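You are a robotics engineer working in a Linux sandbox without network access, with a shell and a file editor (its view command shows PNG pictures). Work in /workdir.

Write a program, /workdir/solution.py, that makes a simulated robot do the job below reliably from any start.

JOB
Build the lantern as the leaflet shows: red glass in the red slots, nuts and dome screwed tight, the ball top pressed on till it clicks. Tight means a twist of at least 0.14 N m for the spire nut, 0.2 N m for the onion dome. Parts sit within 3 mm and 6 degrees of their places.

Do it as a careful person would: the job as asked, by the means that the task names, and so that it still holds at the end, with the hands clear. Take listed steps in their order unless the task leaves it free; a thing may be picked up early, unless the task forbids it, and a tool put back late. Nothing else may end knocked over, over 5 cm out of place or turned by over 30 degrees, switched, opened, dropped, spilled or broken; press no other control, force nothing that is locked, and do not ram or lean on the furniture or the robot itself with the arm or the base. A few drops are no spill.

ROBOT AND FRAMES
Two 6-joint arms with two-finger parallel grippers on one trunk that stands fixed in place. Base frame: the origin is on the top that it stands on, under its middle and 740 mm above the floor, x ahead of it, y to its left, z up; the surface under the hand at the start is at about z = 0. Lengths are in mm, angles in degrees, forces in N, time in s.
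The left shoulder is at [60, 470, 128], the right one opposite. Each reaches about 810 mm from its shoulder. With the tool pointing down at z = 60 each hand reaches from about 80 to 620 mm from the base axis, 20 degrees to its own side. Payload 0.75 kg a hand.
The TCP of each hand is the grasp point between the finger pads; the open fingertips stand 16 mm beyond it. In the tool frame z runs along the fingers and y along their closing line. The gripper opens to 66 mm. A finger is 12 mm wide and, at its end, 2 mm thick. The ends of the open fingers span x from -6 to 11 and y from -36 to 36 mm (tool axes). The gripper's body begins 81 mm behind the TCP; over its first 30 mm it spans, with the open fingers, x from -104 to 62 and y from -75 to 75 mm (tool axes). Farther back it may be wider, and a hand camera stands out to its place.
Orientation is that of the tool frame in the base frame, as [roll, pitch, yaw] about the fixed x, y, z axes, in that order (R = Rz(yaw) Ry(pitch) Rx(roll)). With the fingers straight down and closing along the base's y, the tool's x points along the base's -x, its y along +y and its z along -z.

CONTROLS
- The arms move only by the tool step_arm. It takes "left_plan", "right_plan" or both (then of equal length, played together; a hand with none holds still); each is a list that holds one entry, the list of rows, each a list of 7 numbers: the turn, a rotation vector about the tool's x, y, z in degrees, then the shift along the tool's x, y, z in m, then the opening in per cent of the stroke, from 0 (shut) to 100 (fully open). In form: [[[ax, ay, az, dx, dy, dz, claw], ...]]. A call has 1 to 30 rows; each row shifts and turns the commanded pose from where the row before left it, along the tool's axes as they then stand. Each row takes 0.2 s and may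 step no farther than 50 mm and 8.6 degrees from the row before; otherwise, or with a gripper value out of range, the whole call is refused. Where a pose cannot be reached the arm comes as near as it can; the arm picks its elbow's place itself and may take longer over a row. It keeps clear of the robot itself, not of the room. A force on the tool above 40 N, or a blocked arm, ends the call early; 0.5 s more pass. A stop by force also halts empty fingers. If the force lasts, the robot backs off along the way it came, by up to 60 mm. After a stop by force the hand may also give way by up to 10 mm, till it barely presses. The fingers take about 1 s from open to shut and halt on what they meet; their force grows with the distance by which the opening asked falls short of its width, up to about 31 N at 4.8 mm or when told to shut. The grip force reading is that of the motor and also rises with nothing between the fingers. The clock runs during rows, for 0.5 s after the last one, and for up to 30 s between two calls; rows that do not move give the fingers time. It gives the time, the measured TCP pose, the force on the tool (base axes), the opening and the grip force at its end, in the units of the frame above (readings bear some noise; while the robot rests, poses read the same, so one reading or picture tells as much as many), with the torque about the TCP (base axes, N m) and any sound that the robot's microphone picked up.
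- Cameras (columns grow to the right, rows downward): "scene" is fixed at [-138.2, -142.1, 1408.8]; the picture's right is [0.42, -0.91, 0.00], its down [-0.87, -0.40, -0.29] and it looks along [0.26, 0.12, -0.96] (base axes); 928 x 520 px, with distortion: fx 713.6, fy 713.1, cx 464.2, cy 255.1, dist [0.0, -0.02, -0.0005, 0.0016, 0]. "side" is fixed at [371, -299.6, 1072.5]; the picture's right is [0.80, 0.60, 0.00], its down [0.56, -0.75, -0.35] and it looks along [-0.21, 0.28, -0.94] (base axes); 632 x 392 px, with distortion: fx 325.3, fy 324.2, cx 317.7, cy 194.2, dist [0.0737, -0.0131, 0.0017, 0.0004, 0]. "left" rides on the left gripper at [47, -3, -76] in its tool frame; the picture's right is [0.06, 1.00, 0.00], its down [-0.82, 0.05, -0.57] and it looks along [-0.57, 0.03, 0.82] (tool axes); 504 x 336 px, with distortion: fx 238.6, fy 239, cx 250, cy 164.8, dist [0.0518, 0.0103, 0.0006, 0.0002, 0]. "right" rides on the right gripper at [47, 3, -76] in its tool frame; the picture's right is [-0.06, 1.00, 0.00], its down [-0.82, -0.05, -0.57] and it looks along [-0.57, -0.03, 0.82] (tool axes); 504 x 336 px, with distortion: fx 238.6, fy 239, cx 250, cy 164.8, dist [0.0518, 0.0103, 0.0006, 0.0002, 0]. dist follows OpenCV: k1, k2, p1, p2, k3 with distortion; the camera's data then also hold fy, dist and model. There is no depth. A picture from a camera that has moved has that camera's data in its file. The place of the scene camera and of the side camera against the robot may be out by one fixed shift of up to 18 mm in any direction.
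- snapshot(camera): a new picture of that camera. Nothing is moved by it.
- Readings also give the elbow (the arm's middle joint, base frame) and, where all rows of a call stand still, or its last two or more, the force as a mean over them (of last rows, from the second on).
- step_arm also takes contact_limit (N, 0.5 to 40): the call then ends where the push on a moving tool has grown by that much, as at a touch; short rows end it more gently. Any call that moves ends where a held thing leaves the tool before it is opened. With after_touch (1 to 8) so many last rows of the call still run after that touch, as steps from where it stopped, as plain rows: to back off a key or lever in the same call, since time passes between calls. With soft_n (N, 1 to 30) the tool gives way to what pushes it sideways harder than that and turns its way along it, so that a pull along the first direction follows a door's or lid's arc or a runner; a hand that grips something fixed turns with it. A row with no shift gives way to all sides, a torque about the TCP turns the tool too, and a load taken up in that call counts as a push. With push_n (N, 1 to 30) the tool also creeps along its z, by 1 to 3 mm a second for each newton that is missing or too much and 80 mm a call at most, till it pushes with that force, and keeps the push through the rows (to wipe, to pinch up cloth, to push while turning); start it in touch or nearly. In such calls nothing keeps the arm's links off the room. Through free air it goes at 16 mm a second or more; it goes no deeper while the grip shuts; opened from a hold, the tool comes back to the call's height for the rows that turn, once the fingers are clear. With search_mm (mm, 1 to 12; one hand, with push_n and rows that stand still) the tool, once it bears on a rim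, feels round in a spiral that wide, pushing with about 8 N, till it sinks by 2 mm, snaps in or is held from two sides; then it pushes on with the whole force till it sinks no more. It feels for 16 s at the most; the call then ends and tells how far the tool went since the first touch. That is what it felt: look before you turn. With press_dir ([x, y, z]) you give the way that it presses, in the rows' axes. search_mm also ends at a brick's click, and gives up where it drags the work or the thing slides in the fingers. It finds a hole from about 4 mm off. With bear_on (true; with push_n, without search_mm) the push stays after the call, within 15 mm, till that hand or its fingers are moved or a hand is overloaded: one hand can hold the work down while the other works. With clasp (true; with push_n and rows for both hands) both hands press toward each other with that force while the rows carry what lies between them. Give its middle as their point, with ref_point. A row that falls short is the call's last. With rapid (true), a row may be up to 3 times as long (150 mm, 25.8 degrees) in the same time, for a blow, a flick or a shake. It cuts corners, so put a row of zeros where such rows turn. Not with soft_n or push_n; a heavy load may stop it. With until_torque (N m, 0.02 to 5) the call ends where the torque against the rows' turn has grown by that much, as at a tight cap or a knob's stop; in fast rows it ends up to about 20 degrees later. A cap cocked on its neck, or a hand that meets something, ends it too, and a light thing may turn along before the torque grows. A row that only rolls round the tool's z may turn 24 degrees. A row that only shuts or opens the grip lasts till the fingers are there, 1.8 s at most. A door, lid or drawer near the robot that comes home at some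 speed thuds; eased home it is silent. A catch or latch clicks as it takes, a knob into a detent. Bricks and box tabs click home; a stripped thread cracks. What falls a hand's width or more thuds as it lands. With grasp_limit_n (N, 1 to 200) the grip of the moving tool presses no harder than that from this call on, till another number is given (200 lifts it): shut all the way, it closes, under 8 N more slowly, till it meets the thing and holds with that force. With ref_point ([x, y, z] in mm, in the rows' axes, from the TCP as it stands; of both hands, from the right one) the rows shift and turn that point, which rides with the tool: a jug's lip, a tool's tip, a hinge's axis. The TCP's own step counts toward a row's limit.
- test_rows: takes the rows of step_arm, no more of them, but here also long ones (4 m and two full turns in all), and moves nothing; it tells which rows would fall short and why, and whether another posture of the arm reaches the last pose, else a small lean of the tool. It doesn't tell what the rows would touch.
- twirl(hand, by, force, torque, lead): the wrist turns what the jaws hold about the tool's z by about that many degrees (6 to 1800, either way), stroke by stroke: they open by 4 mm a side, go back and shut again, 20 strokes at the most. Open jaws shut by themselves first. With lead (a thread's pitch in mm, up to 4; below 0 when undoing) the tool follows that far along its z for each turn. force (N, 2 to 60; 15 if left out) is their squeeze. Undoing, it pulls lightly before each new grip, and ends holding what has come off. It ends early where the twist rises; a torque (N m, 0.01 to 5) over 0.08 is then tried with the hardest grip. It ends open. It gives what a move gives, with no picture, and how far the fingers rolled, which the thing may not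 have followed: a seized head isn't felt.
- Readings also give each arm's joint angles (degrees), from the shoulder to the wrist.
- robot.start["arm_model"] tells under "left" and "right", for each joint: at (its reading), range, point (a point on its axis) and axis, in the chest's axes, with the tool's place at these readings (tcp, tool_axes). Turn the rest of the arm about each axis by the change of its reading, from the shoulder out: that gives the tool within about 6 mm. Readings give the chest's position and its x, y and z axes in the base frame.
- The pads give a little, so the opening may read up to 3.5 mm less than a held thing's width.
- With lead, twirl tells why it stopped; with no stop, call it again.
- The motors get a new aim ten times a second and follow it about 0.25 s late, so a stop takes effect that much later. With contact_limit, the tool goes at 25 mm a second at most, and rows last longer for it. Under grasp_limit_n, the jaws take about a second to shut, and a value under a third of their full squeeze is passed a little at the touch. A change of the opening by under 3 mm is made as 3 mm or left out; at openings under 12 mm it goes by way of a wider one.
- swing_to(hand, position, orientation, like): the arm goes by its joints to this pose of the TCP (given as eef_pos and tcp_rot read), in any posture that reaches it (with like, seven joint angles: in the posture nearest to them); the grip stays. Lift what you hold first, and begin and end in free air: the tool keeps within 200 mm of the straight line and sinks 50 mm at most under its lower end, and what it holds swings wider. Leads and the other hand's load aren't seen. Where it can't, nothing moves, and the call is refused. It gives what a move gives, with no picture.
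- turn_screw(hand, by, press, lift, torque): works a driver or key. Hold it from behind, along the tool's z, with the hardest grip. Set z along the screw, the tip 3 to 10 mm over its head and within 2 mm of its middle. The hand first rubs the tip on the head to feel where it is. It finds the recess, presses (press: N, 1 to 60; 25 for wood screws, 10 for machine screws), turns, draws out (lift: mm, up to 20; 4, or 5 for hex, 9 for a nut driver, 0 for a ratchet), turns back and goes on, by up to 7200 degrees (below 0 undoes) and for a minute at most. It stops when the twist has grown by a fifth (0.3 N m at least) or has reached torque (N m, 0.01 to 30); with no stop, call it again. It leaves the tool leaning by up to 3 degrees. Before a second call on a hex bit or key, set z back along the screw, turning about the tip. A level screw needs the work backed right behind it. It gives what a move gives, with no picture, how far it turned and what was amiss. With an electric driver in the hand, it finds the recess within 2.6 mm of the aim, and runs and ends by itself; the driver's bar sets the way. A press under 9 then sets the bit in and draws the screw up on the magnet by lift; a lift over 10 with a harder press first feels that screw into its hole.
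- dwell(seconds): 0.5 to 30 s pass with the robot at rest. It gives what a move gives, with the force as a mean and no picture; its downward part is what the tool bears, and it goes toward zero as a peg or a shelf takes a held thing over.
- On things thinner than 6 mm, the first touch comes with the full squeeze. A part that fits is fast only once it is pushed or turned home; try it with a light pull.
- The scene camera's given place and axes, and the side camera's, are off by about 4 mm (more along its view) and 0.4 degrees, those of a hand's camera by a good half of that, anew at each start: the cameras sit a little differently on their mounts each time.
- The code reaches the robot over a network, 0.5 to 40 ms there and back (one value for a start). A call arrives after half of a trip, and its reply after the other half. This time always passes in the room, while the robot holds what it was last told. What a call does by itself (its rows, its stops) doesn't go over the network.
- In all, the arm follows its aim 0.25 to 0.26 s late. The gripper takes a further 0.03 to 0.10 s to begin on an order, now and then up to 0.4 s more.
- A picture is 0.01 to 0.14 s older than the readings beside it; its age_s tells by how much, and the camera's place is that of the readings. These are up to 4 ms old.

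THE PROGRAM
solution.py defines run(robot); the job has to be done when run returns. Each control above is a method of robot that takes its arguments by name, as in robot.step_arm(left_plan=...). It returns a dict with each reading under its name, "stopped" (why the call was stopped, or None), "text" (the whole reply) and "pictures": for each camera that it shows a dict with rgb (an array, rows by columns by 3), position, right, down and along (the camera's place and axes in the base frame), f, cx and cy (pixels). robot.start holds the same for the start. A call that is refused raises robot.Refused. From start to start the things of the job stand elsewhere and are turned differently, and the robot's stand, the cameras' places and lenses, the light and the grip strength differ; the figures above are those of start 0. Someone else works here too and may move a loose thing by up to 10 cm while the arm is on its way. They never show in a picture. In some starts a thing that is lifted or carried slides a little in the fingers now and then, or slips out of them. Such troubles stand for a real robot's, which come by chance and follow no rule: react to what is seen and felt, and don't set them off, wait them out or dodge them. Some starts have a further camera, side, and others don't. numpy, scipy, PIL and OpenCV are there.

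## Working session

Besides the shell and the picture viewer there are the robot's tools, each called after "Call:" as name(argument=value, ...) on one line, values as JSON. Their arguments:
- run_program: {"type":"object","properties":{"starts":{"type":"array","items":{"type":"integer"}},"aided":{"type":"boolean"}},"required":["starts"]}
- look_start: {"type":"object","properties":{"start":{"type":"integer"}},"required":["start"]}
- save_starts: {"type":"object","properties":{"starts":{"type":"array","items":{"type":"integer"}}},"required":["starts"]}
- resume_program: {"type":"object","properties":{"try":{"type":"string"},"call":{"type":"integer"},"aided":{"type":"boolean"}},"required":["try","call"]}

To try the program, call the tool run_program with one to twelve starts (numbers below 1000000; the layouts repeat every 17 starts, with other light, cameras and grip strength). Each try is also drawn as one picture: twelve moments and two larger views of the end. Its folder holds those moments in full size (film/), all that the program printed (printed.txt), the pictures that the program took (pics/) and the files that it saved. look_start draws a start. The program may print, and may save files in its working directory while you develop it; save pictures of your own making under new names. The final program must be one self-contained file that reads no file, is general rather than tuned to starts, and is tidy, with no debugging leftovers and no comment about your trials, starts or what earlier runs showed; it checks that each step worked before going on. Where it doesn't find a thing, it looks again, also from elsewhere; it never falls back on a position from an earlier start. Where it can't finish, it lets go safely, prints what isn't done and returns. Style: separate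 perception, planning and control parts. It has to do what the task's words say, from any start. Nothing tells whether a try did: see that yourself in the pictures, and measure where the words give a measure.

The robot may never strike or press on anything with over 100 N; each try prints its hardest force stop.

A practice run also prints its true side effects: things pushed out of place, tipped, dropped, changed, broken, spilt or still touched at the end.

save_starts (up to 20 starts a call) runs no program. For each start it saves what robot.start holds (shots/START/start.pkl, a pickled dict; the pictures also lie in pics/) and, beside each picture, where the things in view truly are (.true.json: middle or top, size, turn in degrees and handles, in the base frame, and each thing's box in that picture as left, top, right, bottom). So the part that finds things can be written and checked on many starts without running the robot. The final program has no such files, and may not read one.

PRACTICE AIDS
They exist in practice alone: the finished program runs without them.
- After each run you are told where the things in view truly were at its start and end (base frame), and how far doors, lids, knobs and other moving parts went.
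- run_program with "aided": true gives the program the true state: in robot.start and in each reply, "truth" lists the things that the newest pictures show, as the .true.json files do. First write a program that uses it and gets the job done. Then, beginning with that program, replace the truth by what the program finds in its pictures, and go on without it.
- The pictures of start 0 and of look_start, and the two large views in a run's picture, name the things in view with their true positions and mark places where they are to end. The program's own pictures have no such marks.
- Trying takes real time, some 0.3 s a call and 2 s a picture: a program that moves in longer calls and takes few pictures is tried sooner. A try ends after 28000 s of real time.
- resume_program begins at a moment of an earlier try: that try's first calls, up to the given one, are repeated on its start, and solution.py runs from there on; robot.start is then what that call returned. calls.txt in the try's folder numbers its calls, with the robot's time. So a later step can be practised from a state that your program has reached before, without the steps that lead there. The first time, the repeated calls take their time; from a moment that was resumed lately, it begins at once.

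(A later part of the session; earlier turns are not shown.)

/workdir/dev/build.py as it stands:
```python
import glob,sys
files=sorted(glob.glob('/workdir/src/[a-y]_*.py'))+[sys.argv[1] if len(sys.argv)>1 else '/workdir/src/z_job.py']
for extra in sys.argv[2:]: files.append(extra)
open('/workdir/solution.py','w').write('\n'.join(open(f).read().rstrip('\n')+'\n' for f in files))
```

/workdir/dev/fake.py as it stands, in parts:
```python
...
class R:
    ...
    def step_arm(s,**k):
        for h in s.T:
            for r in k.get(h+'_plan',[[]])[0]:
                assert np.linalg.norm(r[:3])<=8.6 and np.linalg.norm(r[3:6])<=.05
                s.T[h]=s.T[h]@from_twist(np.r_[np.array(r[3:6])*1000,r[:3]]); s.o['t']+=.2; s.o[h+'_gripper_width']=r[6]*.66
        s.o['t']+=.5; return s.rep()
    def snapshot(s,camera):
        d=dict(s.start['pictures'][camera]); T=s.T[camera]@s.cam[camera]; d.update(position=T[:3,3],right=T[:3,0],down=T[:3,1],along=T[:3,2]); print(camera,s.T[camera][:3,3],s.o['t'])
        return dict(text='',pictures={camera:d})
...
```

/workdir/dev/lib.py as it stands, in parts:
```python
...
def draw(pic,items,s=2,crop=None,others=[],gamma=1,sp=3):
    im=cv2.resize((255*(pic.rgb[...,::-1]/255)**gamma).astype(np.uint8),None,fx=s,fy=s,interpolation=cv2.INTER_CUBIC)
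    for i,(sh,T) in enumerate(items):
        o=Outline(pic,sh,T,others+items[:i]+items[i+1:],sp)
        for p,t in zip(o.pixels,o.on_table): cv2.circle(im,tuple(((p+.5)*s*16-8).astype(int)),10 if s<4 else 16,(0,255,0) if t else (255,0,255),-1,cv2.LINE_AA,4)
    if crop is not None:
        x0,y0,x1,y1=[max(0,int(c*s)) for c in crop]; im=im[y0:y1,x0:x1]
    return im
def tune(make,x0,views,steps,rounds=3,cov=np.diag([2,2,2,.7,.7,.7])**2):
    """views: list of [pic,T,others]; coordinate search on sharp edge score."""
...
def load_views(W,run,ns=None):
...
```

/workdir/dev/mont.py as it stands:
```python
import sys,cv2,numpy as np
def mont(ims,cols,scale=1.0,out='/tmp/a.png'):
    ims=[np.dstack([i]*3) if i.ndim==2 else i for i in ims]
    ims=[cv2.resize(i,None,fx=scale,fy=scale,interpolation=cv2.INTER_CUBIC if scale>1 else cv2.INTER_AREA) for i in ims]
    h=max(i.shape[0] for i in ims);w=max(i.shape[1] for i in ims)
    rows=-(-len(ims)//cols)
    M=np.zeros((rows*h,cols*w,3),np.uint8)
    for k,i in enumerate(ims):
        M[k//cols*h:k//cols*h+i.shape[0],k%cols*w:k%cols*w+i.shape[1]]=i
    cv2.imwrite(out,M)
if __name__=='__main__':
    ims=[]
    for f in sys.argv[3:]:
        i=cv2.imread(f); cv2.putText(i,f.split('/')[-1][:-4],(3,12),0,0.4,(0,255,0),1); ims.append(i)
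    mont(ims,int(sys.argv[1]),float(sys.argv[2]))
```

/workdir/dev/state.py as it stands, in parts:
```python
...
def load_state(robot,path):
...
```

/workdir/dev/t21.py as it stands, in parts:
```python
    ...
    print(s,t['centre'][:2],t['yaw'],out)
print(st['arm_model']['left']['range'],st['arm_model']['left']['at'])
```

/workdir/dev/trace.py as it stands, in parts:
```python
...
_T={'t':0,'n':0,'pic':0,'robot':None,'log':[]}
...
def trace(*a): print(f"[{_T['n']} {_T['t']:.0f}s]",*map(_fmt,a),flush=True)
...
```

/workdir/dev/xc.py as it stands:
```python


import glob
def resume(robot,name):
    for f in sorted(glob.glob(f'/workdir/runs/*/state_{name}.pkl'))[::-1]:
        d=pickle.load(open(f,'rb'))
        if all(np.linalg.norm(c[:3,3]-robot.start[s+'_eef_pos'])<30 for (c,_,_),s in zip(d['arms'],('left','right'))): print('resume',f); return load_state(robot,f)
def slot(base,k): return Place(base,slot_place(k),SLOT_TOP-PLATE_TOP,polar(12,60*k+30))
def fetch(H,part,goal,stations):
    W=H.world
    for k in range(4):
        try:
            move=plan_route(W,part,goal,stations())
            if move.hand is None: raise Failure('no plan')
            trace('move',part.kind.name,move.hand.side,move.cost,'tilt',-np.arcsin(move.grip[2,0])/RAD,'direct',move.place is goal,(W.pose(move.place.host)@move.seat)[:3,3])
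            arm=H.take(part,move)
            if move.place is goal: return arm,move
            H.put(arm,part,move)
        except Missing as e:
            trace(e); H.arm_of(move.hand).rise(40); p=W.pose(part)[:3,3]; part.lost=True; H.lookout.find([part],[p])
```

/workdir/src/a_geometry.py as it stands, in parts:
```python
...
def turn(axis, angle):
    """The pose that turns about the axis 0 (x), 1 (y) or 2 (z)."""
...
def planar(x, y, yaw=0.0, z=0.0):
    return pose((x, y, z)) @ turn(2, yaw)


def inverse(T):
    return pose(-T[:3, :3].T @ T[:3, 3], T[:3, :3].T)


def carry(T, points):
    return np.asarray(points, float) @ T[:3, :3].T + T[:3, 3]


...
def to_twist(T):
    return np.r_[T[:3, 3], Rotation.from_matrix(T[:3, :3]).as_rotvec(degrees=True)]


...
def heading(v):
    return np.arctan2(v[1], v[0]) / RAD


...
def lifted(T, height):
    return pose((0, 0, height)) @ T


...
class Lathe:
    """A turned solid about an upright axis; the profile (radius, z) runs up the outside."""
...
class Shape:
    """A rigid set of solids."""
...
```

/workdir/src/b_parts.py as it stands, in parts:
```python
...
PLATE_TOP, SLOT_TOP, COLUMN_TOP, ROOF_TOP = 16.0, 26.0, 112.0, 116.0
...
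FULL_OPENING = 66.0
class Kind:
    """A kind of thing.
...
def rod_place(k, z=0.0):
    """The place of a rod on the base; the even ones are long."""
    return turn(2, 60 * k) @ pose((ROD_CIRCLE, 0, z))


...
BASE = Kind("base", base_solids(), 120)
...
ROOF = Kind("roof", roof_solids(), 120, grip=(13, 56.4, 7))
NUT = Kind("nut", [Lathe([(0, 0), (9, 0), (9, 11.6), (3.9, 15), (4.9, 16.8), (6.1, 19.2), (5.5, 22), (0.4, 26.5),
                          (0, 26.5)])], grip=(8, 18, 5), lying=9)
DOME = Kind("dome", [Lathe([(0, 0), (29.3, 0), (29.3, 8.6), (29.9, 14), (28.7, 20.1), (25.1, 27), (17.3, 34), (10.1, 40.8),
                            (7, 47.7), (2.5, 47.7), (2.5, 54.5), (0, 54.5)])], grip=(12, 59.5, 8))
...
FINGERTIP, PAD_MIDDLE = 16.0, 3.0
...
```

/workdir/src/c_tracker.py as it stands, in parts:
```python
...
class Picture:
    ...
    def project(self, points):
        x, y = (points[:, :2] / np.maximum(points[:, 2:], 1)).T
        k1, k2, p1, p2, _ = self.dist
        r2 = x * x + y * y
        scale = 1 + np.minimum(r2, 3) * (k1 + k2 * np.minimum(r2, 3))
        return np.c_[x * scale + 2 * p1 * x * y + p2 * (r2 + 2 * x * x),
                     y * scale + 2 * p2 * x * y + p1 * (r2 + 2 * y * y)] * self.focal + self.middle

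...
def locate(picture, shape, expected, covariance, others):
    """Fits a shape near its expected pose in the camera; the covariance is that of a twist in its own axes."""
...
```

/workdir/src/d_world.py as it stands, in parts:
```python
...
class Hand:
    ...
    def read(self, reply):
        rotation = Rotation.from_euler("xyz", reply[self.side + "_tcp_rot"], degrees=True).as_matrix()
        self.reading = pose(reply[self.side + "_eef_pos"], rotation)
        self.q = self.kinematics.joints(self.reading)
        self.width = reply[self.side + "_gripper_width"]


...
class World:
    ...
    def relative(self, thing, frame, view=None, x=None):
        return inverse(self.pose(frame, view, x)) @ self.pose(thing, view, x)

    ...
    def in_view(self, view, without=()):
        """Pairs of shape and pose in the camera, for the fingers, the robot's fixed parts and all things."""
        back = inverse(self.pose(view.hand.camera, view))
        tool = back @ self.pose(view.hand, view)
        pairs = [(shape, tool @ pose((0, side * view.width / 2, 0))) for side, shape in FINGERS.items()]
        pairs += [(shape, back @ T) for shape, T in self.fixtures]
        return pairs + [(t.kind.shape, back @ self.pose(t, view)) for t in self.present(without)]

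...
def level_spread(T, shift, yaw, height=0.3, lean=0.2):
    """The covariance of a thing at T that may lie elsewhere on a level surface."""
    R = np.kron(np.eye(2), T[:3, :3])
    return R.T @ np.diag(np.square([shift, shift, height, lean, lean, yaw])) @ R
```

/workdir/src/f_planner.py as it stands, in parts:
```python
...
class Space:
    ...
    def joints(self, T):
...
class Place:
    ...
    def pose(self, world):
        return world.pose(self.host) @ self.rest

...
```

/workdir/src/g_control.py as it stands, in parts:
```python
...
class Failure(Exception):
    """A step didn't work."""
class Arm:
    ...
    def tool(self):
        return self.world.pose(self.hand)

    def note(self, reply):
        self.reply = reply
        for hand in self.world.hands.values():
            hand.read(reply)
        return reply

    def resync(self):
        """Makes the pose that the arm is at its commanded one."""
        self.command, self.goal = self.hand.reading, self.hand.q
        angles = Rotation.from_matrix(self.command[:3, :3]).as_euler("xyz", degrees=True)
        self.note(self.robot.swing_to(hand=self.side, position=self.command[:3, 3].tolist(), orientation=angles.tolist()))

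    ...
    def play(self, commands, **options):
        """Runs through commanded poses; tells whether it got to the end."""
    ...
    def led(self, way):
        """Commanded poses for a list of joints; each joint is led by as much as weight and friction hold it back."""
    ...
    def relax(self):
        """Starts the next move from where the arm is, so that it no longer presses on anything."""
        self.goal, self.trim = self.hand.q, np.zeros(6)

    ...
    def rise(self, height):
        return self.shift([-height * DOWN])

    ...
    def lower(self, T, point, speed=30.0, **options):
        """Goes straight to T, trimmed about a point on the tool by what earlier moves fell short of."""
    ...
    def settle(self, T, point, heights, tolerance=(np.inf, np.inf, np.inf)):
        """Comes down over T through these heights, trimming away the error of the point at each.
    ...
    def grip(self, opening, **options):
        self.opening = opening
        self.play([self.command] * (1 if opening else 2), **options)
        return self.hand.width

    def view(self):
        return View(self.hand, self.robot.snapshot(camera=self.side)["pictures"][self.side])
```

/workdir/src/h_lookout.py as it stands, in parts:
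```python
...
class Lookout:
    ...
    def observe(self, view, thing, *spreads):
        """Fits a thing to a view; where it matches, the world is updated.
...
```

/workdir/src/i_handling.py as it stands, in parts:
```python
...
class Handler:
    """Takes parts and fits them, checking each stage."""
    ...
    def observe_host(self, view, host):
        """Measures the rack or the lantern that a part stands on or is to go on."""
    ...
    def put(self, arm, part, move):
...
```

View /tmp/a.png

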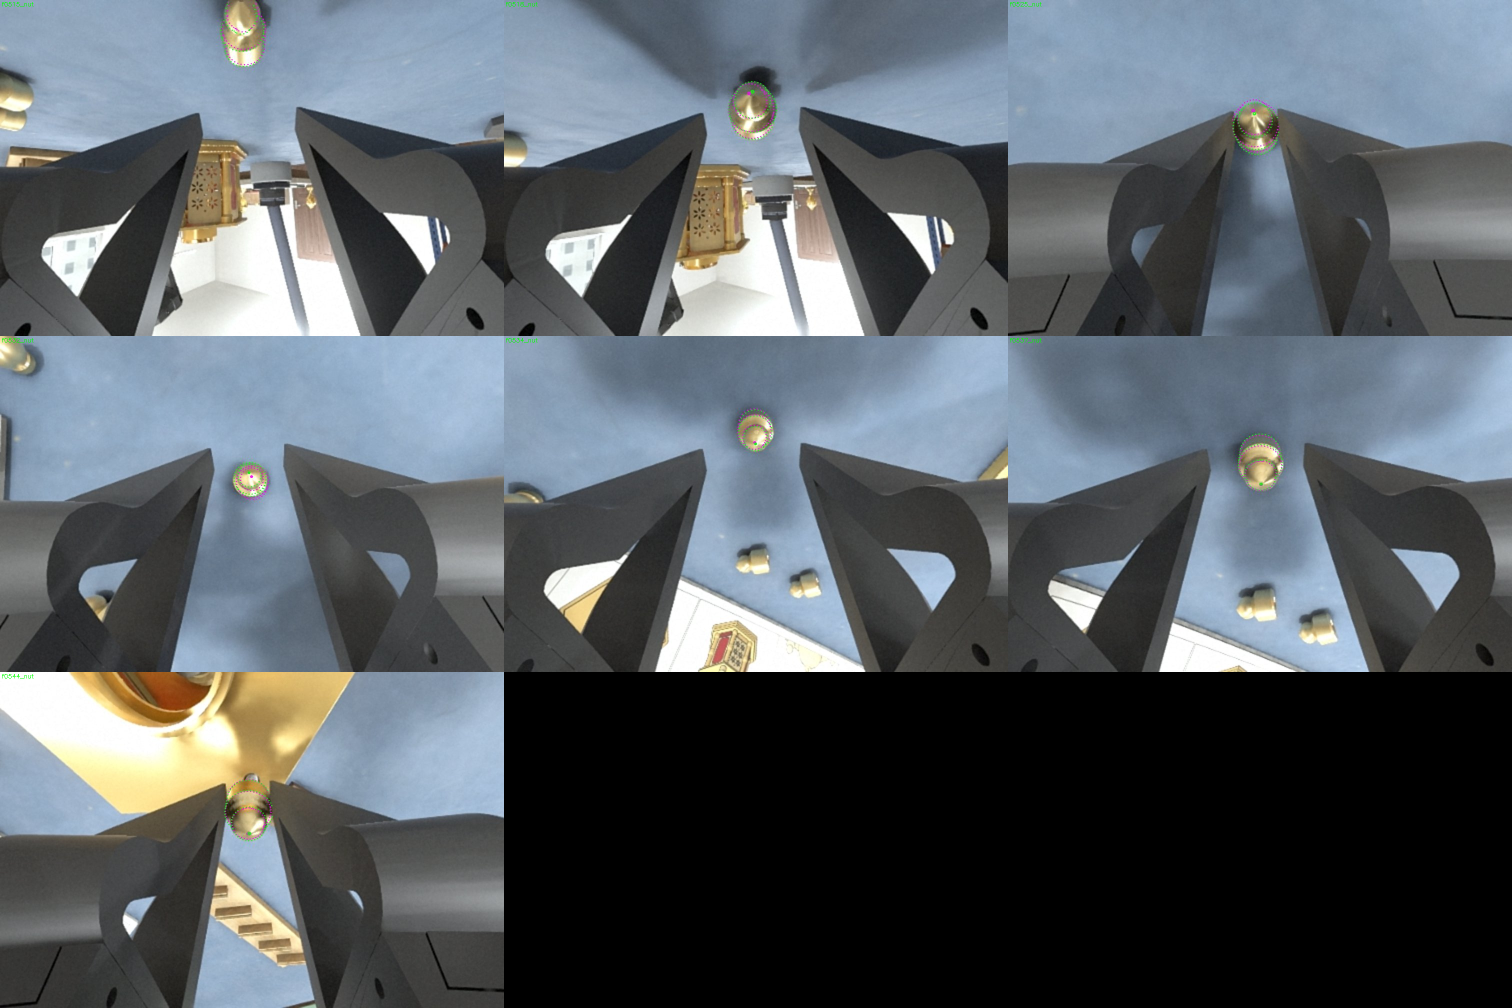

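```bash
cd /workdir/dev && export OMP_NUM_THREADS=1 OPENBLAS_NUM_THREADS=1 && cat > t24.py <<'E'
from lib import *
L,ex=load_state(None,'/workdir/runs/010_start5/state_roof.pkl'); W=L.world
V=load_views(W,'010_start5',range(514,545)); nuts=[t for t in W.things if t.kind is NUT]
def make(h1,r2,h2,r3,h3,r4,h4,h5,r=9.5): return Shape([Lathe([(0,0),(r,0),(r,h1),(r2,h2),(0.5*(r2+r3)+.3,(h2+h3)/2),(r3,h3),(r4,h4),(0.4,h5),(0,h5)])])
x0=dict(h1=12.2,r2=4.1,h2=15.8,r3=6.4,h3=20.2,r4=5.8,h4=23.2,h5=28); sh=make(**x0); vs=[]
def add(n,T,s=2,yaw=5):
    v=V[n]; C=inverse(W.pose(v.hand.camera,v))@T; cov=level_spread(T,s,yaw,.5,.5); o=W.in_view(v,nuts)
    f=locate(v.picture,sh,C,cov,o); print(n,f.match,to_twist(inverse(C)@f.T)); vs.append([v.picture,f.T,o,level_spread(T,1,2,.2,.3)])
up=lambda t:lifted(W.pose(t),.5)
for n in (515,518): add(n,up(nuts[0]))
for n in (534,537):
    add(n,planar(395,-200),3)
    for t in nuts[1:]: add(n,up(t))
add(532,planar(395,-200),3)
x=tune(make,x0,vs,dict(h1=.8,r2=.6,h2=.8,r3=.3,h3=.8,r4=.4,h4=.6,h5=.8),rounds=4)
ims=[]
for p,T,o,_ in vs[:8]:
    c=p.project(carry(T,(0,0,14))[None])[0]; r=19*238/np.linalg.norm(carry(T,(0,0,14))); s=int(190/r)+1
    im=draw(p,[(make(**x),T)],s,(c[0]-r,c[1]-r,c[0]+r,c[1]+r),gamma=1.0,sp=2); ims.append(cv2.resize(im,(380,380)))
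mont(ims,4)
E
python3 t24.py
```

```text
515 0.7122781726738382 [ 0.5   0.49 -0.77 -0.32 -0.68 -0.  ]
518 0.7142281815003698 [-0.24  0.33  0.06  1.02  0.01 -0.  ]
534 0.6771935021090818 [ 1.01 -0.83 -0.01  0.35  0.27  0.  ]
534 0.5619341732601565 [-0.03  0.48  0.41 -0.43 -0.05  0.  ]
534 0.5596404319490188 [ 0.08  0.51 -0.08 -3.37 -0.09  0.01]
537 0.7366350233113182 [ 0.97 -1.19  0.24  0.48 -0.42 -0.01]
537 0.5517592332348994 [-0.14  0.61  0.64 -2.08 -0.43  0.  ]
537 0.578748634708017 [ 0.29  1.55  0.08 -2.7  -0.28  0.01]
532 0.7071587177357623 [ 1.01 -1.57 -0.1   0.47  0.05  0.  ]
{'h1': 12.26, 'r2': 4.13, 'h2': 15.66, 'r3': 6.48, 'h3': 21.0, 'r4': 5.77, 'h4': 23.52, 'h5': 27.2} 0.674
{'h1': 12.14, 'r2': 4.18, 'h2': 15.63, 'r3': 6.56, 'h3': 21.57, 'r4': 5.73, 'h4': 23.67, 'h5': 26.7} 0.683
{'h1': 12.36, 'r2': 4.49, 'h2': 15.9, 'r3': 6.62, 'h3': 21.41, 'r4': 5.63, 'h4': 23.82, 'h5': 26.86} 0.681
{'h1': 12.07, 'r2': 4.36, 'h2': 15.61, 'r3': 6.56, 'h3': 21.27, 'r4': 5.57, 'h4': 23.72, 'h5': 26.57} 0.693
```

View /tmp/a.png

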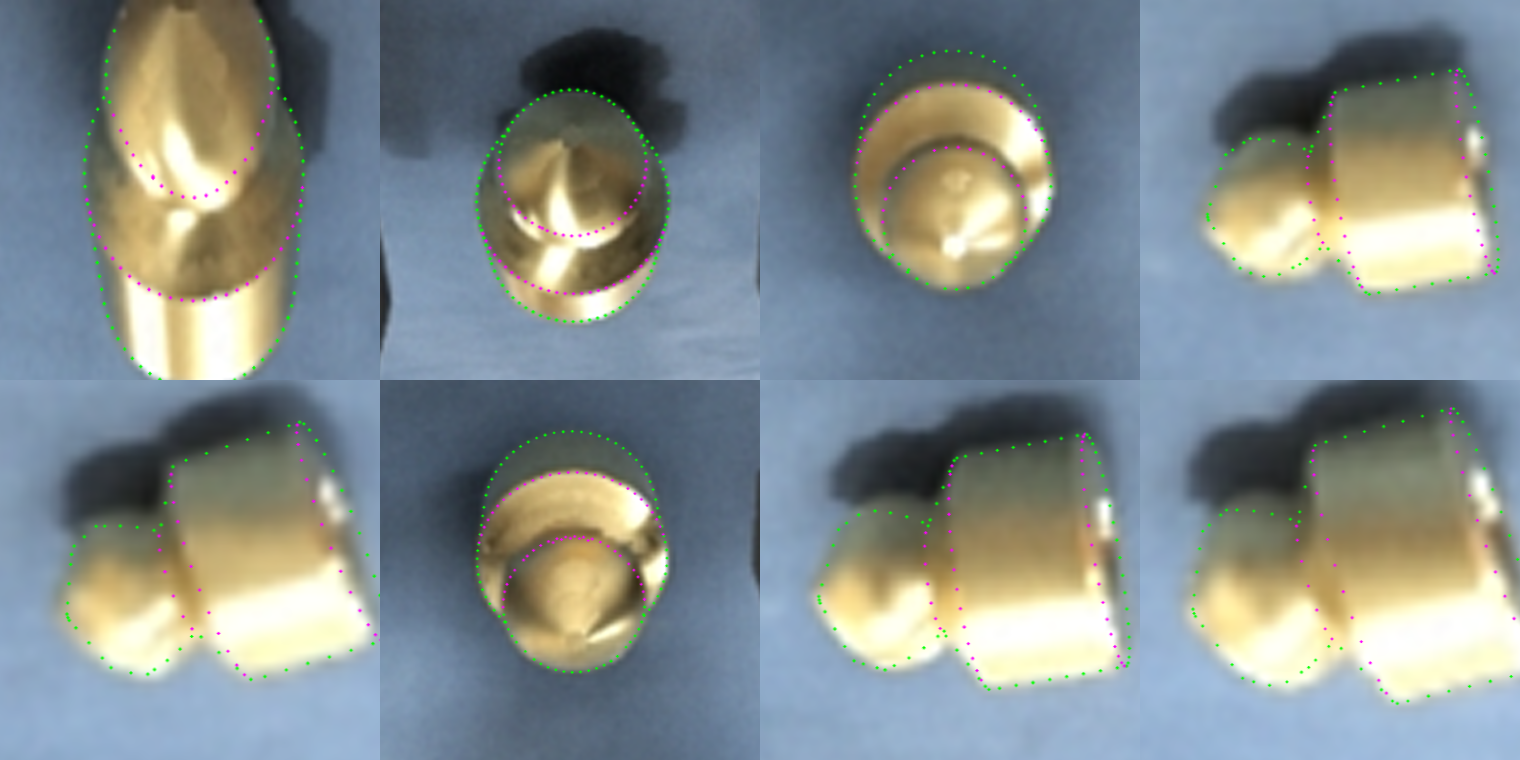

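```bash
cd /workdir && python3 - <<'E'
f='src/b_parts.py'; s=open(f).read()
a=s.index('NUT = Kind'); b=s.index('DOME = Kind')
s=s[:a]+'''NUT = Kind("nut", [Lathe([(0, 0), (9.5, 0), (9.5, 12), (4.3, 15.6), (5.8, 17.6), (6.55, 20.4), (5.7, 23.3), (0.5, 27),
                          (0, 27)])], grip=(8, 19, 5), lying=9.5)
'''+s[b:]
open(f,'w').write(s)
import pickle
L=pickle.load(open('runs/010_start5/log.pkl','rb'))
for n,name,k,o in L[-3:]: print(n,name,o['right_joint angles'],o['right_eef_pos'],o['right_force'],o['right_wrist_torque'],o['stopped'])
print(L[-1][3]['text']); print({k:v for k,v in L[-1][3].items() if 'left' not in k and 'right' not in k and k!='text'})
import numpy as np
print(pickle.load(open('shots/5/start.pkl','rb'))['arm_model']['right']['range'])
E
```

```text
553 step_arm [69.3, 46.1, 0.0, 34.9, 0.0, 103.3, 8.6] [250.5, 33.8, 140.7] [9.1, 31.2, 11.7] [-0.37, 0.3, 0.06] None
554 step_arm [69.3, 45.5, 0.0, 36.0, -0.1, 102.5, 8.6] [250.5, 33.7, 140.7] [8.3, 29.2, 12.8] [-0.38, 0.28, 0.04] None
556 twirl [69.3, 43.1, 0.0, 40.9, 0.0, 99.1, 175.3] [249.5, 31.3, 138.9] [7.5, 20.8, 9.6] [-0.4, 0.03, 0.05] the arm has no room for the strokes
t: 714.5
left_eef_pos: [290.5, 467.2, 333.5]
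left_tcp_rot: [-178.8, -1.3, -176.8]
left_force: [0.0, -0.1, -0.4]
left_wrist_torque: [0.02, 0.04, 0.01]
left_gripper_width: 14.9
left_grip_force: 0.0
left_joint angles: [-0.5, -20.0, 0.0, 90.0, 1.4, 111.4, 3.2]
left_elbow: [13.2, 470.1, 429.9]
right_eef_pos: [249.5, 31.3, 138.9]
right_tcp_rot: [-179.8, 3.1, 73.9]
right_force: [7.5, 20.8, 9.6]
right_wrist_torque: [-0.4, 0.03, 0.05]
right_gripper_width: 18.2
right_grip_force: 13.0
right_joint angles: [69.3, 43.1, 0.0, 40.9, 0.0, 99.1, 175.3]
right_elbow: [147.7, -238.1, 306.9]
chest position: [0.0, 0.0, 128.1]
chest axes: [[1.0, 0.0, 0.0], [0.0, 1.0, 0.0], [0.0, 0.0, 1.0]]
fingers rolled: 143.0
strokes: 5
stopped: the arm has no room for the strokes
{'stopped': 'the arm has no room for the strokes', 't': 714.5, 'chest position': [0.0, 0.0, 128.1], 'chest axes': [[1.0, 0.0, 0.0], [0.0, 1.0, 0.0], [0.0, 0.0, 1.0]], 'fingers rolled': 143.0, 'strokes': 5}
[[-175.0, 175.0], [-104.0, 70.0], [0.0, 0.0], [2.0, 178.0], [-175.0, 175.0], [-105.0, 126.0], [-175.0, 175.0]]
```

```bash
cd /workdir && cat dev/xc.py > dev/x6.py && cat >> dev/x6.py <<'E'
def run(robot):
    L,ex=resume(robot,'aligned'); W=L.world; H=Handler(L); arm=L.arms[1]
    def st(): r=arm.reply; trace(arm.tool[:3,3],arm.hand.width,arm.hand.q[5],r['right_force'],r['right_wrist_torque'],r['right_grip_force'])
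    arm.relax(); arm.play(arm.led([arm.goal]*2)); st()
    for by in (60,200,400,400):
        arm.note(robot.twirl(hand=arm.side,by=by,lead=0.8,torque=0.2)); st()
    arm.view()
E
python3 dev/build.py dev/x6.py dev/state.py dev/trace.py
```

```text
(no output)
```

Call:
resume_program(try="010_start5", call=551)

```text
start 5: the program ran to its end; ended at 783 s after 6 calls; force stops 0; side effects: ln nut2 is still touched; picture: runs/011_start5/film.png
truly, at the start (base frame, mm): lantern base middle [247.0, -27.0, 63.0], turned -89.0 degrees; candle socket middle [512.0, -415.0, 14.0], turned 11.0 degrees; short candle middle [388.0, -121.0, 29.0], turned -100.0 degrees; lantern column middle [130.0, 351.0, 60.0], turned -62.0 degrees; pierced brass panel middle [373.0, 370.0, 59.0], turned -24.0 degrees; lantern column middle [153.0, 307.0, 60.0], turned -62.0 degrees; red glass panel middle [388.0, 221.0, 59.0], turned -24.0 degrees; lantern column middle [176.0, 263.0, 60.0], turned -62.0 degrees; pierced brass panel middle [378.0, 320.0, 59.0], turned -24.0 degrees; lantern column middle [199.0, 219.0, 60.0], turned -62.0 degrees; red glass panel middle [394.0, 171.0, 59.0], turned -24.0 degrees; lantern column middle [223.0, 174.0, 60.0], turned -62.0 degrees; pierced brass panel middle [383.0, 270.0, 59.0], turned -24.0 degrees; lantern column middle [246.0, 130.0, 60.0], turned -62.0 degrees; red glass panel middle [399.0, 121.0, 59.0], turned -24.0 degrees; lantern roof middle [261.0, -277.0, 14.0], turned -84.0 degrees
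truly, at the end (base frame, mm): lantern base middle [247.0, -27.0, 63.0], turned -89.0 degrees; candle socket middle [247.0, -26.0, 30.0], turned 175.0 degrees; short candle middle [247.0, -26.0, 57.0], turned -76.0 degrees; lantern column middle [247.0, 36.0, 64.0], turned -12.0 degrees; pierced brass panel middle [272.0, 18.0, 63.0], turned -29.0 degrees; lantern column middle [193.0, 4.0, 64.0], turned -74.0 degrees; red glass panel middle [221.0, 20.0, 63.0], turned -149.0 degrees; lantern column middle [300.0, 5.0, 64.0], turned -59.0 degrees; pierced brass panel middle [193.0, -26.0, 63.0], turned -90.0 degrees; lantern column middle [194.0, -58.0, 64.0], turned -74.0 degrees; red glass panel middle [303.0, -26.0, 63.0], turned -89.0 degrees; lantern column middle [301.0, -57.0, 64.0], turned -76.0 degrees; pierced brass panel middle [273.0, -73.0, 63.0], turned -149.0 degrees; lantern column middle [247.0, -88.0, 64.0], turned -73.0 degrees; red glass panel middle [219.0, -76.0, 63.0], turned -29.0 degrees; lantern roof middle [247.0, -26.0, 126.0], turned -89.0 degrees
resume /workdir/runs/010_start5/state_aligned.pkl
[552 684s] [253.26  37.71 141.42] 18.20 8.65 [11.1, 30.7, 12.8] [-0.44, 0.21, -0.01] 22.60
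[553 691s] REPLY twirl fingers rolled: 60.0 | strokes: 1
[553 691s] [253.86  36.03 141.72] 29.40 68.58 [-1.1, -3.1, -1.1] [0.31, -0.15, 0.06] 0.00
[554 723s] REPLY twirl fingers rolled: 85.0 | strokes: 4 | stopped: the arm has no room for the strokes
[554 723s] [252.96  34.53 145.73] 18.20 148.98 [10.4, 26.9, 14.3] [-0.37, 0.07, 0.07] 12.90
[555 754s] REPLY twirl stopped: the force on the tool changed by as much as was asked; the commanded pose is now the measured one | fingers rolled: 0.0 | strokes: 0
[555 754s] [253.39  35.3  152.47] 66.00 136.89 [11.1, 29.3, 5.5] [-0.3, 0.11, 0.0] 0.10
[556 783s] REPLY twirl fingers rolled: 3.0 | strokes: 3 | stopped: the arm has no room for the strokes
[556 783s] [252.28  35.3  133.43] 18.20 175.33 [-1.6, -0.6, 0.1] [-0.04, -0.08, -0.01] 13.60
[557 783s] CHECKPOINT end call 557
[557 783s] real 159.56 cpu 0.57
```

```bash
cd /workdir && python3 - <<'E'
f='src/g_control.py'; s=open(f).read()
s=s.replace('''    def view(self):''','''    def roll(self, angle, step=23.0):
        """Turns the wrist till its last joint reads this angle."""
        change = angle - self.kinematics.joints(self.command)[5]
        count = 1 + int(abs(change) / step)
        rows = [[0, 0, change / count, 0, 0, 0, 100 * self.opening / FULL_OPENING]] * count
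        reply = self.note(self.robot.step_arm(**{self.side + "_plan": [rows]}))
        self.command, self.goal = self.command @ turn(2, change), np.r_[self.goal[:5], angle]
        if reply["stopped"]:
            self.resync()
            raise Failure(f"the {self.side} wrist was stopped: {reply['stopped']}")

    def view(self):''')
open(f,'w').write(s)
E
cat dev/xc.py > dev/x6.py && cat >> dev/x6.py <<'E'
def run(robot):
    L,ex=resume(robot,'aligned'); W=L.world; H=Handler(L); arm=L.arms[1]
    of=lambda k:[t for t in W.things if t.kind is k]; base=of(BASE)[0]; nut=of(NUT)[0]
    def st(tag): r=arm.reply; trace(tag,arm.tool[:3,3],arm.hand.width,arm.hand.q[5],r['right_force'],r['right_wrist_torque'],r['right_grip_force'])
    arm.relax(); arm.play(arm.led([arm.goal]*2)); st('')
    W.put(nut,base,rod_place(0,ROOF_TOP+7),(.5,.5,2,.3,.3,0))
    for k in range(9):
        arm.roll(165); st('turned')
        if abs(arm.reply['right_wrist_torque'][2])>0.15: break
        arm.grip(30); arm.roll(-165); st('open')
        v=arm.view(); H.observe_host(v,base); L.observe(v,nut,np.diag([.1,.1,2,.1,.1,0])**2); trace('nut',W.x[nut.index][:3]+(0,0,7))
        arm.lower(lifted(arm.tool,0)@pose((0,0,0.8)),np.zeros(3)) if False else arm.play([lifted(arm.command,-0.8)])
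        arm.grip(0,grasp_limit_n=12); st('shut')
    arm.grip(30); st('open'); arm.view()
E
python3 dev/build.py dev/x6.py dev/state.py dev/trace.py
```

```text
(no output)
```

Call:
resume_program(try="010_start5", call=551)

```text
start 5: the program ran to its end; ended at 766 s after 45 calls; force stops 0; side effects: ln nut2 is still touched; picture: runs/012_start5/film.png
truly, at the start (base frame, mm): lantern base middle [247.0, -27.0, 63.0], turned -89.0 degrees; candle socket middle [512.0, -415.0, 14.0], turned 11.0 degrees; short candle middle [388.0, -121.0, 29.0], turned -100.0 degrees; lantern column middle [130.0, 351.0, 60.0], turned -62.0 degrees; pierced brass panel middle [373.0, 370.0, 59.0], turned -24.0 degrees; lantern column middle [153.0, 307.0, 60.0], turned -62.0 degrees; red glass panel middle [388.0, 221.0, 59.0], turned -24.0 degrees; lantern column middle [176.0, 263.0, 60.0], turned -62.0 degrees; pierced brass panel middle [378.0, 320.0, 59.0], turned -24.0 degrees; lantern column middle [199.0, 219.0, 60.0], turned -62.0 degrees; red glass panel middle [394.0, 171.0, 59.0], turned -24.0 degrees; lantern column middle [223.0, 174.0, 60.0], turned -62.0 degrees; pierced brass panel middle [383.0, 270.0, 59.0], turned -24.0 degrees; lantern column middle [246.0, 130.0, 60.0], turned -62.0 degrees; red glass panel middle [399.0, 121.0, 59.0], turned -24.0 degrees; lantern roof middle [261.0, -277.0, 14.0], turned -84.0 degrees
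truly, at the end (base frame, mm): lantern base middle [243.0, -19.0, 63.0], turned -95.0 degrees; candle socket middle [244.0, -18.0, 30.0], turned 169.0 degrees; short candle middle [243.0, -18.0, 57.0], turned -83.0 degrees; pierced brass panel middle [275.0, 27.0, 63.0], turned -35.0 degrees; lantern column middle [193.0, 17.0, 64.0], turned -80.0 degrees; red glass panel middle [223.0, 29.0, 63.0], turned -155.0 degrees; pierced brass panel middle [188.0, -12.0, 63.0], turned -95.0 degrees; lantern column middle [187.0, -44.0, 64.0], turned -80.0 degrees; red glass panel middle [212.0, -62.0, 63.0], turned -35.0 degrees; lantern roof middle [244.0, -18.0, 126.0], turned -95.0 degrees; spire nut middle [472.0, -130.0, 10.0], turned -58.0 degrees; spire nut middle [466.0, -74.0, 10.0], turned -21.0 degrees; spire nut middle [249.0, 43.0, 129.0], turned 88.0 degrees; onion dome middle [334.0, -436.0, 28.0], turned -180.0 degrees; ball top middle [526.0, -279.0, 11.0], turned -75.0 degrees; column board middle [188.0, 241.0, 14.0], turned -62.0 degrees
0.1, 0.03, 0.03] 10.70
[577 732s] turned [252.69  35.96 140.13] 18.20 163.98 [7.3, 19.7, 9.2] [-0.4, 0.17, -0.01] 10.50
[579 737s] open [253.09  36.45 141.34] 30.40 -164.42 [-9.4, -22.1, -8.9] [0.3, -0.16, -0.02] 0.00
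[580 737s] fit 580 base match 0.65 n 267 cost 1.04 d [-0.21  0.11  0.2  -0.02 -0.   -0.03]
[580 737s] fit 580 roof match 0.63 n 290 cost 1.04 d [-0.11  0.07  0.25 -0.04  0.04  0.  ]
[580 737s] fit 580 nut match 0.72 n 99 cost 0.66 d [-0.04 -0.06 -0.7   0.04  0.19 -0.  ]
[580 737s] nut [-0.58  0.5   1.36]
[582 740s] shut [253.    36.96 140.05] 18.20 -165.09 [8.9, 22.5, 8.7] [-0.35, 0.14, 0.02] 11.50
[583 743s] turned [252.49  36.66 139.72] 18.20 164.04 [2.8, 9.3, 3.2] [-0.36, 0.16, 0.0] 11.00
[585 748s] open [253.5   36.24 139.7 ] 30.40 -164.45 [-1.8, -4.9, -2.0] [-0.02, 0.1, 0.0] 0.00
[586 748s] fit 586 base match 0.67 n 271 cost 0.76 d [-0.01 -0.2   0.16 -0.01 -0.01  0.05]
[586 748s] fit 586 roof match 0.63 n 292 cost 1.02 d [-0.14 -0.09  0.2  -0.05  0.03 -0.01]
[586 748s] fit 586 nut match 0.68 n 99 cost 0.57 d [-0.06 -0.11 -0.83  0.1   0.07 -0.01]
[586 748s] nut [-0.61  0.46  0.54]
[588 751s] shut [252.7   36.08 135.59] 18.20 -164.98 [4.4, 14.1, 4.2] [-0.29, 0.17, -0.03] 10.40
[589 755s] turned [252.7   36.46 136.59] 18.20 163.91 [-6.6, -21.3, -4.1] [0.28, -0.22, 0.05] 10.30
[591 760s] open [253.1   37.15 138.21] 30.40 -164.70 [-0.1, 0.4, -0.1] [0.0, 0.02, -0.06] 0.10
[592 760s] fit 592 base match 0.65 n 291 cost 0.92 d [ 0.13  0.08  0.07 -0.03  0.01 -0.11]
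[592 760s] fit 592 roof match 0.60 n 294 cost 0.83 d [ 0.17  0.05 -0.03 -0.04  0.05 -0.03]
[592 760s] fit 592 nut match 0.70 n 99 cost 1.47 d [-0.1  -0.2  -1.35  0.12  0.14 -0.01]
[592 760s] nut [-0.68  0.41 -0.77]
[594 763s] shut [253.    36.66 136.69] 18.50 -165.00 [-7.3, -19.6, -3.6] [0.41, -0.19, 0.02] 10.70
[595 765s] REPLY step_arm stopped in row 9 (right hand): the held thing left the tool; the commanded pose is now the measured one
Traceback (most recent call last):
  File "solution.py", line 1862, in run
    try: _run(_Spy(robot))
         ~~~~^^^^^^^^^^^^^
  File "solution.py", line 1775, in run
    arm.roll(165); st('turned')
    ~~~~~~~~^^^^^
  File "solution.py", line 1361, in roll
    raise Failure(f"the {self.side} wrist was stopped: {reply['stopped']}")
<run_path>.Failure: the right wrist was stopped: stopped in row 9 (right hand): the held thing left the tool; the commanded pose is now the measured one

[596 766s] CHECKPOINT end call 596
[596 766s] real 170.03 cpu 3.60
```

```bash
cd /workdir && grep -E "turned|\] nut|shut" runs/012_start5/printed.txt | cut -c1-150 | head -16; python3 - <<'E'
import pickle
L=pickle.load(open('runs/012_start5/log.pkl','rb'))
for n,name,k,o in L[-3:]: print(n,name,o['right_joint angles'],o['right_eef_pos'],o['right_force'],o['right_wrist_torque'],o['right_gripper_width'],o['right_grip_force'])
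E
python3 dev/mont.py 2 0.6 runs/012_start5/f0556_nut.jpg runs/012_start5/f0592_nut.jpg
```

```text
[553 686s] turned [252.35  34.84 141.08] 18.20 164.49 [8.4, 20.4, 10.1] [-0.44, 0.21, 0.1] 22.60
[556 692s] nut [-0.33  0.51  4.27]
[558 694s] shut [252.96  37.12 144.14] 18.20 -164.97 [0.7, 0.8, 3.6] [-0.13, 0.06, 0.06] 10.60
[559 698s] turned [252.56  36.73 142.94] 18.20 164.03 [9.3, 26.4, 13.4] [-0.42, 0.08, 0.01] 10.80
[562 703s] nut [-0.44  0.56  3.63]
[564 706s] shut [252.78  36.63 143.23] 18.20 -164.88 [0.2, -0.2, 0.1] [-0.09, -0.02, 0.03] 10.90
[565 709s] turned [252.48  36.53 142.32] 18.20 164.13 [-1.3, -5.8, -0.7] [-0.28, 0.19, 0.05] 11.30
[568 714s] nut [-0.52  0.56  2.47]
[570 717s] shut [253.19  37.33 141.25] 18.50 -165.10 [0.8, 1.4, 2.1] [-0.17, 0.05, -0.02] 10.50
[571 721s] turned [252.58  36.94 141.63] 18.20 164.55 [-4.8, -13.3, 0.5] [0.1, -0.13, 0.07] 10.00
[574 726s] nut [-0.56  0.53  2.09]
[576 728s] shut [252.79  36.44 140.92] 18.20 -164.88 [-0.1, 1.8, 1.4] [-0.1, 0.03, 0.03] 10.70
[577 732s] turned [252.69  35.96 140.13] 18.20 163.98 [7.3, 19.7, 9.2] [-0.4, 0.17, -0.01] 10.50
[580 737s] nut [-0.58  0.5   1.36]
[582 740s] shut [253.    36.96 140.05] 18.20 -165.09 [8.9, 22.5, 8.7] [-0.35, 0.14, 0.02] 11.50
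[583 743s] turned [252.49  36.66 139.72] 18.20 164.04 [2.8, 9.3, 3.2] [-0.36, 0.16, 0.0] 11.00
594 step_arm [69.2, 45.3, 0.0, 37.2, 0.2, 101.7, -165.1] [250.3, 32.8, 136.0] [-7.3, -19.6, -3.6] [0.41, -0.19, 0.02] 18.5 10.7
595 step_arm [69.2, 45.2, 0.0, 37.1, 0.0, 103.8, -1.1] [248.5, 26.5, 138.4] [-7.5, -18.7, -7.5] [0.28, -0.13, -0.01] 0.0 1.3
596 swing_to [69.2, 45.2, 0.0, 37.2, 0.0, 103.8, -1.3] [248.7, 26.2, 138.0] [-3.0, -4.2, 5.9] [0.17, -0.08, 0.0] 0.0 18.3
```

View /tmp/a.png

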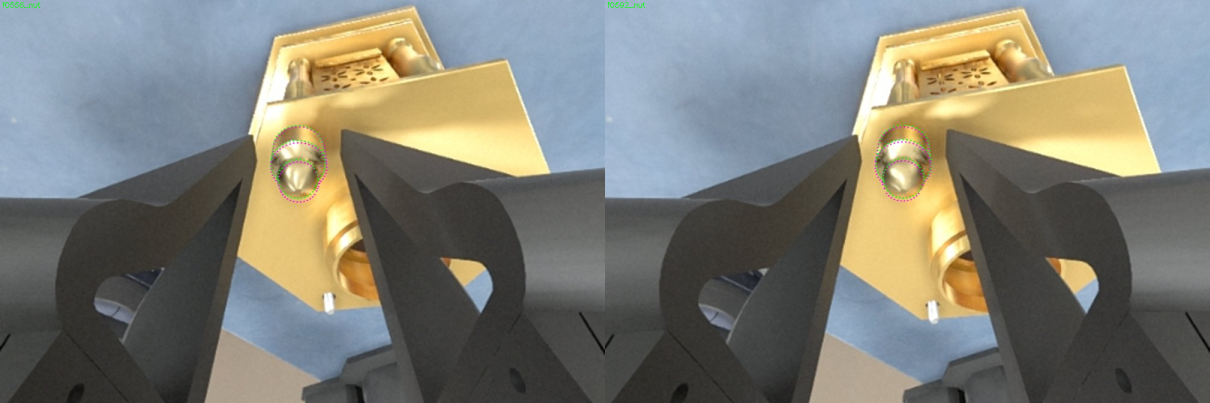

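```bash
cd /workdir && cat > solution.py <<'E'
import numpy as np
def run(robot):
    def go(row,n=1,**k):
        r=robot.step_arm(right_plan=[[row]*n],**k); return r
    def st(tag,r,c): print(tag,c,round(c-r['right_joint angles'][6],1),r['right_eef_pos'],r['right_force'],r['right_wrist_torque'][2],r['right_gripper_width'],r['right_grip_force'],r['stopped'] or '',[l for l in r['text'].split('\n') if 'sound' in l or 'heard' in l])
    c=-165
    r=go([0,0,0,0,0,0,0],3,grasp_limit_n=200); st('grip',r,c); print(r['text'].split('\n')[-3:])
    r=go([0,0,0,0,0,.002,0],2); st('press',r,c)
    over=0
    for k in range(40):
        c+=8; r=go([0,0,8,0,0,0,0]); st('',r,c)
        over+=abs(r['right_wrist_torque'][2])>0.15
        if over>5 or r['stopped']: break
E
```

```text
(no output)
```

Call:
resume_program(try="012_start5", call=594)

```text
start 5: the program ran to its end; ended at 776 s after 17 calls; force stops 0; side effects: ln nut2 is still touched; picture: runs/013_start5/film.png
truly, at the start (base frame, mm): lantern base middle [247.0, -27.0, 63.0], turned -89.0 degrees; candle socket middle [512.0, -415.0, 14.0], turned 11.0 degrees; short candle middle [388.0, -121.0, 29.0], turned -100.0 degrees; lantern column middle [130.0, 351.0, 60.0], turned -62.0 degrees; pierced brass panel middle [373.0, 370.0, 59.0], turned -24.0 degrees; lantern column middle [153.0, 307.0, 60.0], turned -62.0 degrees; red glass panel middle [388.0, 221.0, 59.0], turned -24.0 degrees; lantern column middle [176.0, 263.0, 60.0], turned -62.0 degrees; pierced brass panel middle [378.0, 320.0, 59.0], turned -24.0 degrees; lantern column middle [199.0, 219.0, 60.0], turned -62.0 degrees; red glass panel middle [394.0, 171.0, 59.0], turned -24.0 degrees; lantern column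 middle [223.0, 174.0, 60.0], turned -62.0 degrees; pierced brass panel middle [383.0, 270.0, 59.0], turned -24.0 degrees; lantern column middle [246.0, 130.0, 60.0], turned -62.0 degrees; red glass panel middle [399.0, 121.0, 59.0], turned -24.0 degrees; lantern roof middle [261.0, -277.0, 14.0], turned -84.0 degrees
truly, at the end (base frame, mm): lantern base middle [247.0, -26.0, 63.0], turned -89.0 degrees; candle socket middle [247.0, -26.0, 30.0], turned 175.0 degrees; short candle middle [247.0, -25.0, 57.0], turned -76.0 degrees; pierced brass panel middle [272.0, 19.0, 63.0], turned -29.0 degrees; lantern column middle [193.0, 5.0, 64.0], turned -74.0 degrees; red glass panel middle [221.0, 21.0, 63.0], turned -149.0 degrees; pierced brass panel middle [193.0, -26.0, 63.0], turned -90.0 degrees; lantern column middle [194.0, -57.0, 64.0], turned -74.0 degrees; lantern roof middle [247.0, -26.0, 126.0], turned -90.0 degrees; spire nut middle [472.0, -130.0, 10.0], turned -58.0 degrees; spire nut middle [466.0, -74.0, 10.0], turned -21.0 degrees; spire nut middle [246.0, 36.0, 130.0], turned 85.0 degrees; onion dome middle [334.0, -436.0, 28.0], turned -180.0 degrees; ball top middle [526.0, -279.0, 11.0], turned -75.0 degrees; column board middle [188.0, 241.0, 14.0], turned -62.0 degrees; panel rack middle [385.0, 244.0, 13.0], turned -84.0 degrees
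grip -165 0.1 [250.2, 32.8, 136.0] [-7.8, -17.0, -4.1] 0.02 18.2 22.5  []
["right joints allow a turn about the tool's z of: [340.0, -10.0]", 'chest position: [0.0, 0.0, 128.1]', 'chest axes: [[1.0, 0.0, 0.0], [0.0, 1.0, 0.0], [0.0, 0.0, 1.0]]']
press -165 0.1 [250.1, 32.7, 135.9] [9.8, 25.7, 15.5] 0.02 18.2 23.1  []
 -157 0.6 [250.2, 32.6, 135.8] [9.8, 25.2, 13.6] 0.05 18.2 23.1  []
 -149 0.7 [250.3, 32.5, 135.7] [4.9, 12.4, 6.9] 0.01 18.2 23.1  []
 -141 0.5 [250.4, 32.5, 135.7] [4.5, 12.3, 6.7] 0.09 18.2 22.9  []
 -133 0.7 [250.4, 32.4, 135.6] [6.8, 18.7, 12.9] 0.07 18.2 23.4  []
 -125 1.0 [250.5, 32.3, 135.5] [5.0, 11.8, 7.9] 0.11 18.2 23.0  []
 -117 1.1 [250.8, 32.3, 135.5] [3.9, 12.7, 7.0] 0.13 18.2 23.3  []
 -109 1.0 [251.3, 32.2, 135.5] [4.8, 11.7, 7.2] 0.15 18.2 23.1  []
 -101 1.0 [252.1, 31.9, 135.3] [0.1, -0.3, 2.4] 0.2 17.8 22.9  []
 -93 1.2 [252.1, 31.5, 135.1] [11.9, 22.9, 13.7] 0.18 18.2 22.7  []
 -85 1.2 [252.6, 31.2, 135.5] [-5.7, -19.3, 0.9] 0.18 17.8 22.8  []
 -77 1.1 [253.6, 30.2, 135.4] [-3.7, -14.0, -0.1] 0.23 17.5 22.6  []
 -69 0.9 [254.0, 28.7, 135.2] [-5.5, -25.2, -0.3] 0.09 16.8 22.7  []
 -61 0.8 [254.5, 27.2, 135.5] [5.3, 7.0, 11.2] 0.08 15.8 21.0  []
 -53 0.9 [254.2, 25.9, 135.3] [8.7, 12.6, 16.4] 0.18 14.9 18.6  []
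 -45 1.4 [254.1, 25.1, 135.6] [-1.5, -11.7, 6.0] 0.31 13.9 16.0  []
```

```bash
cd /workdir && cat dev/xc.py > dev/x6.py && cat >> dev/x6.py <<'E'
def tr(name,near=None):
    ts=[t for t in _T.get('truth',[]) if name in t['name']]
    key='centre' if ts and 'centre' in ts[0] else 'middle'
    ts.sort(key=lambda t:-t[key][2])
    return (ts[0][key],ts[0].get('yaw')) if ts else None
def run(robot):
    robot.step_arm(right_plan=[[[0,0,0,0,0,-.015,46]]*2],grasp_limit_n=200)
    L,ex=load_state(robot,'/workdir/runs/010_start5/state_aligned.pkl'); W=L.world; H=Handler(L); arm=L.arms[1]
    arm.note(robot.dwell(seconds=.5)); arm.opening=32; arm.resync()
    of=lambda k:[t for t in W.things if t.kind is k]; base=of(BASE)[0]; nut=of(NUT)[0]
    def st(tag):
        r=arm.reply; robot.snapshot(camera='right')
        trace(tag,round(arm.hand.q[5],1),W.relative(nut,arm.hand)[:3,3],arm.hand.width,r['right_force'],r['right_wrist_torque'][2],tr('spire'),tr('base'))
    W.put(nut,base,rod_place(0,ROOF_TOP),(.3,.3,.3,.3,.3,0))
    for stroke,aside in enumerate((2.5,0.0)):
        arm.roll(-100)
        R=arm.tool; yaw=heading(-R[:3,0]); T=planar(*W.pose(nut)[:2,3],yaw,W.pose(nut)[2,3])@turn(1,180)@pose((-aside,0,-FINGERTIP-2))
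        arm.trim*=0; arm.settle(T,np.array([0,0,10.]),(14,8)); v=arm.view(); H.observe_host(v,base); L.observe(v,nut)
        T[:3,3]=W.pose(nut)[:3,3]+T[:3,:3]@(-aside,0,-FINGERTIP-2)
        arm.settle(T,np.array([0,0,10.]),(4,1),(.7,1,3)); st('open')
        arm.grip(0); arm.relax(); arm.play(arm.led([arm.goal])); st('shut')
        for k in range(14):
            step=pose((aside,0,0))@turn(2,8)@pose((-aside,0,0))
            arm.play([arm.command@step]); st('')
            if arm.hand.width<17.2: break
        arm.grip(32); arm.rise(20)
E
python3 dev/build.py dev/x6.py dev/state.py dev/trace.py
```

```text
(no output)
```

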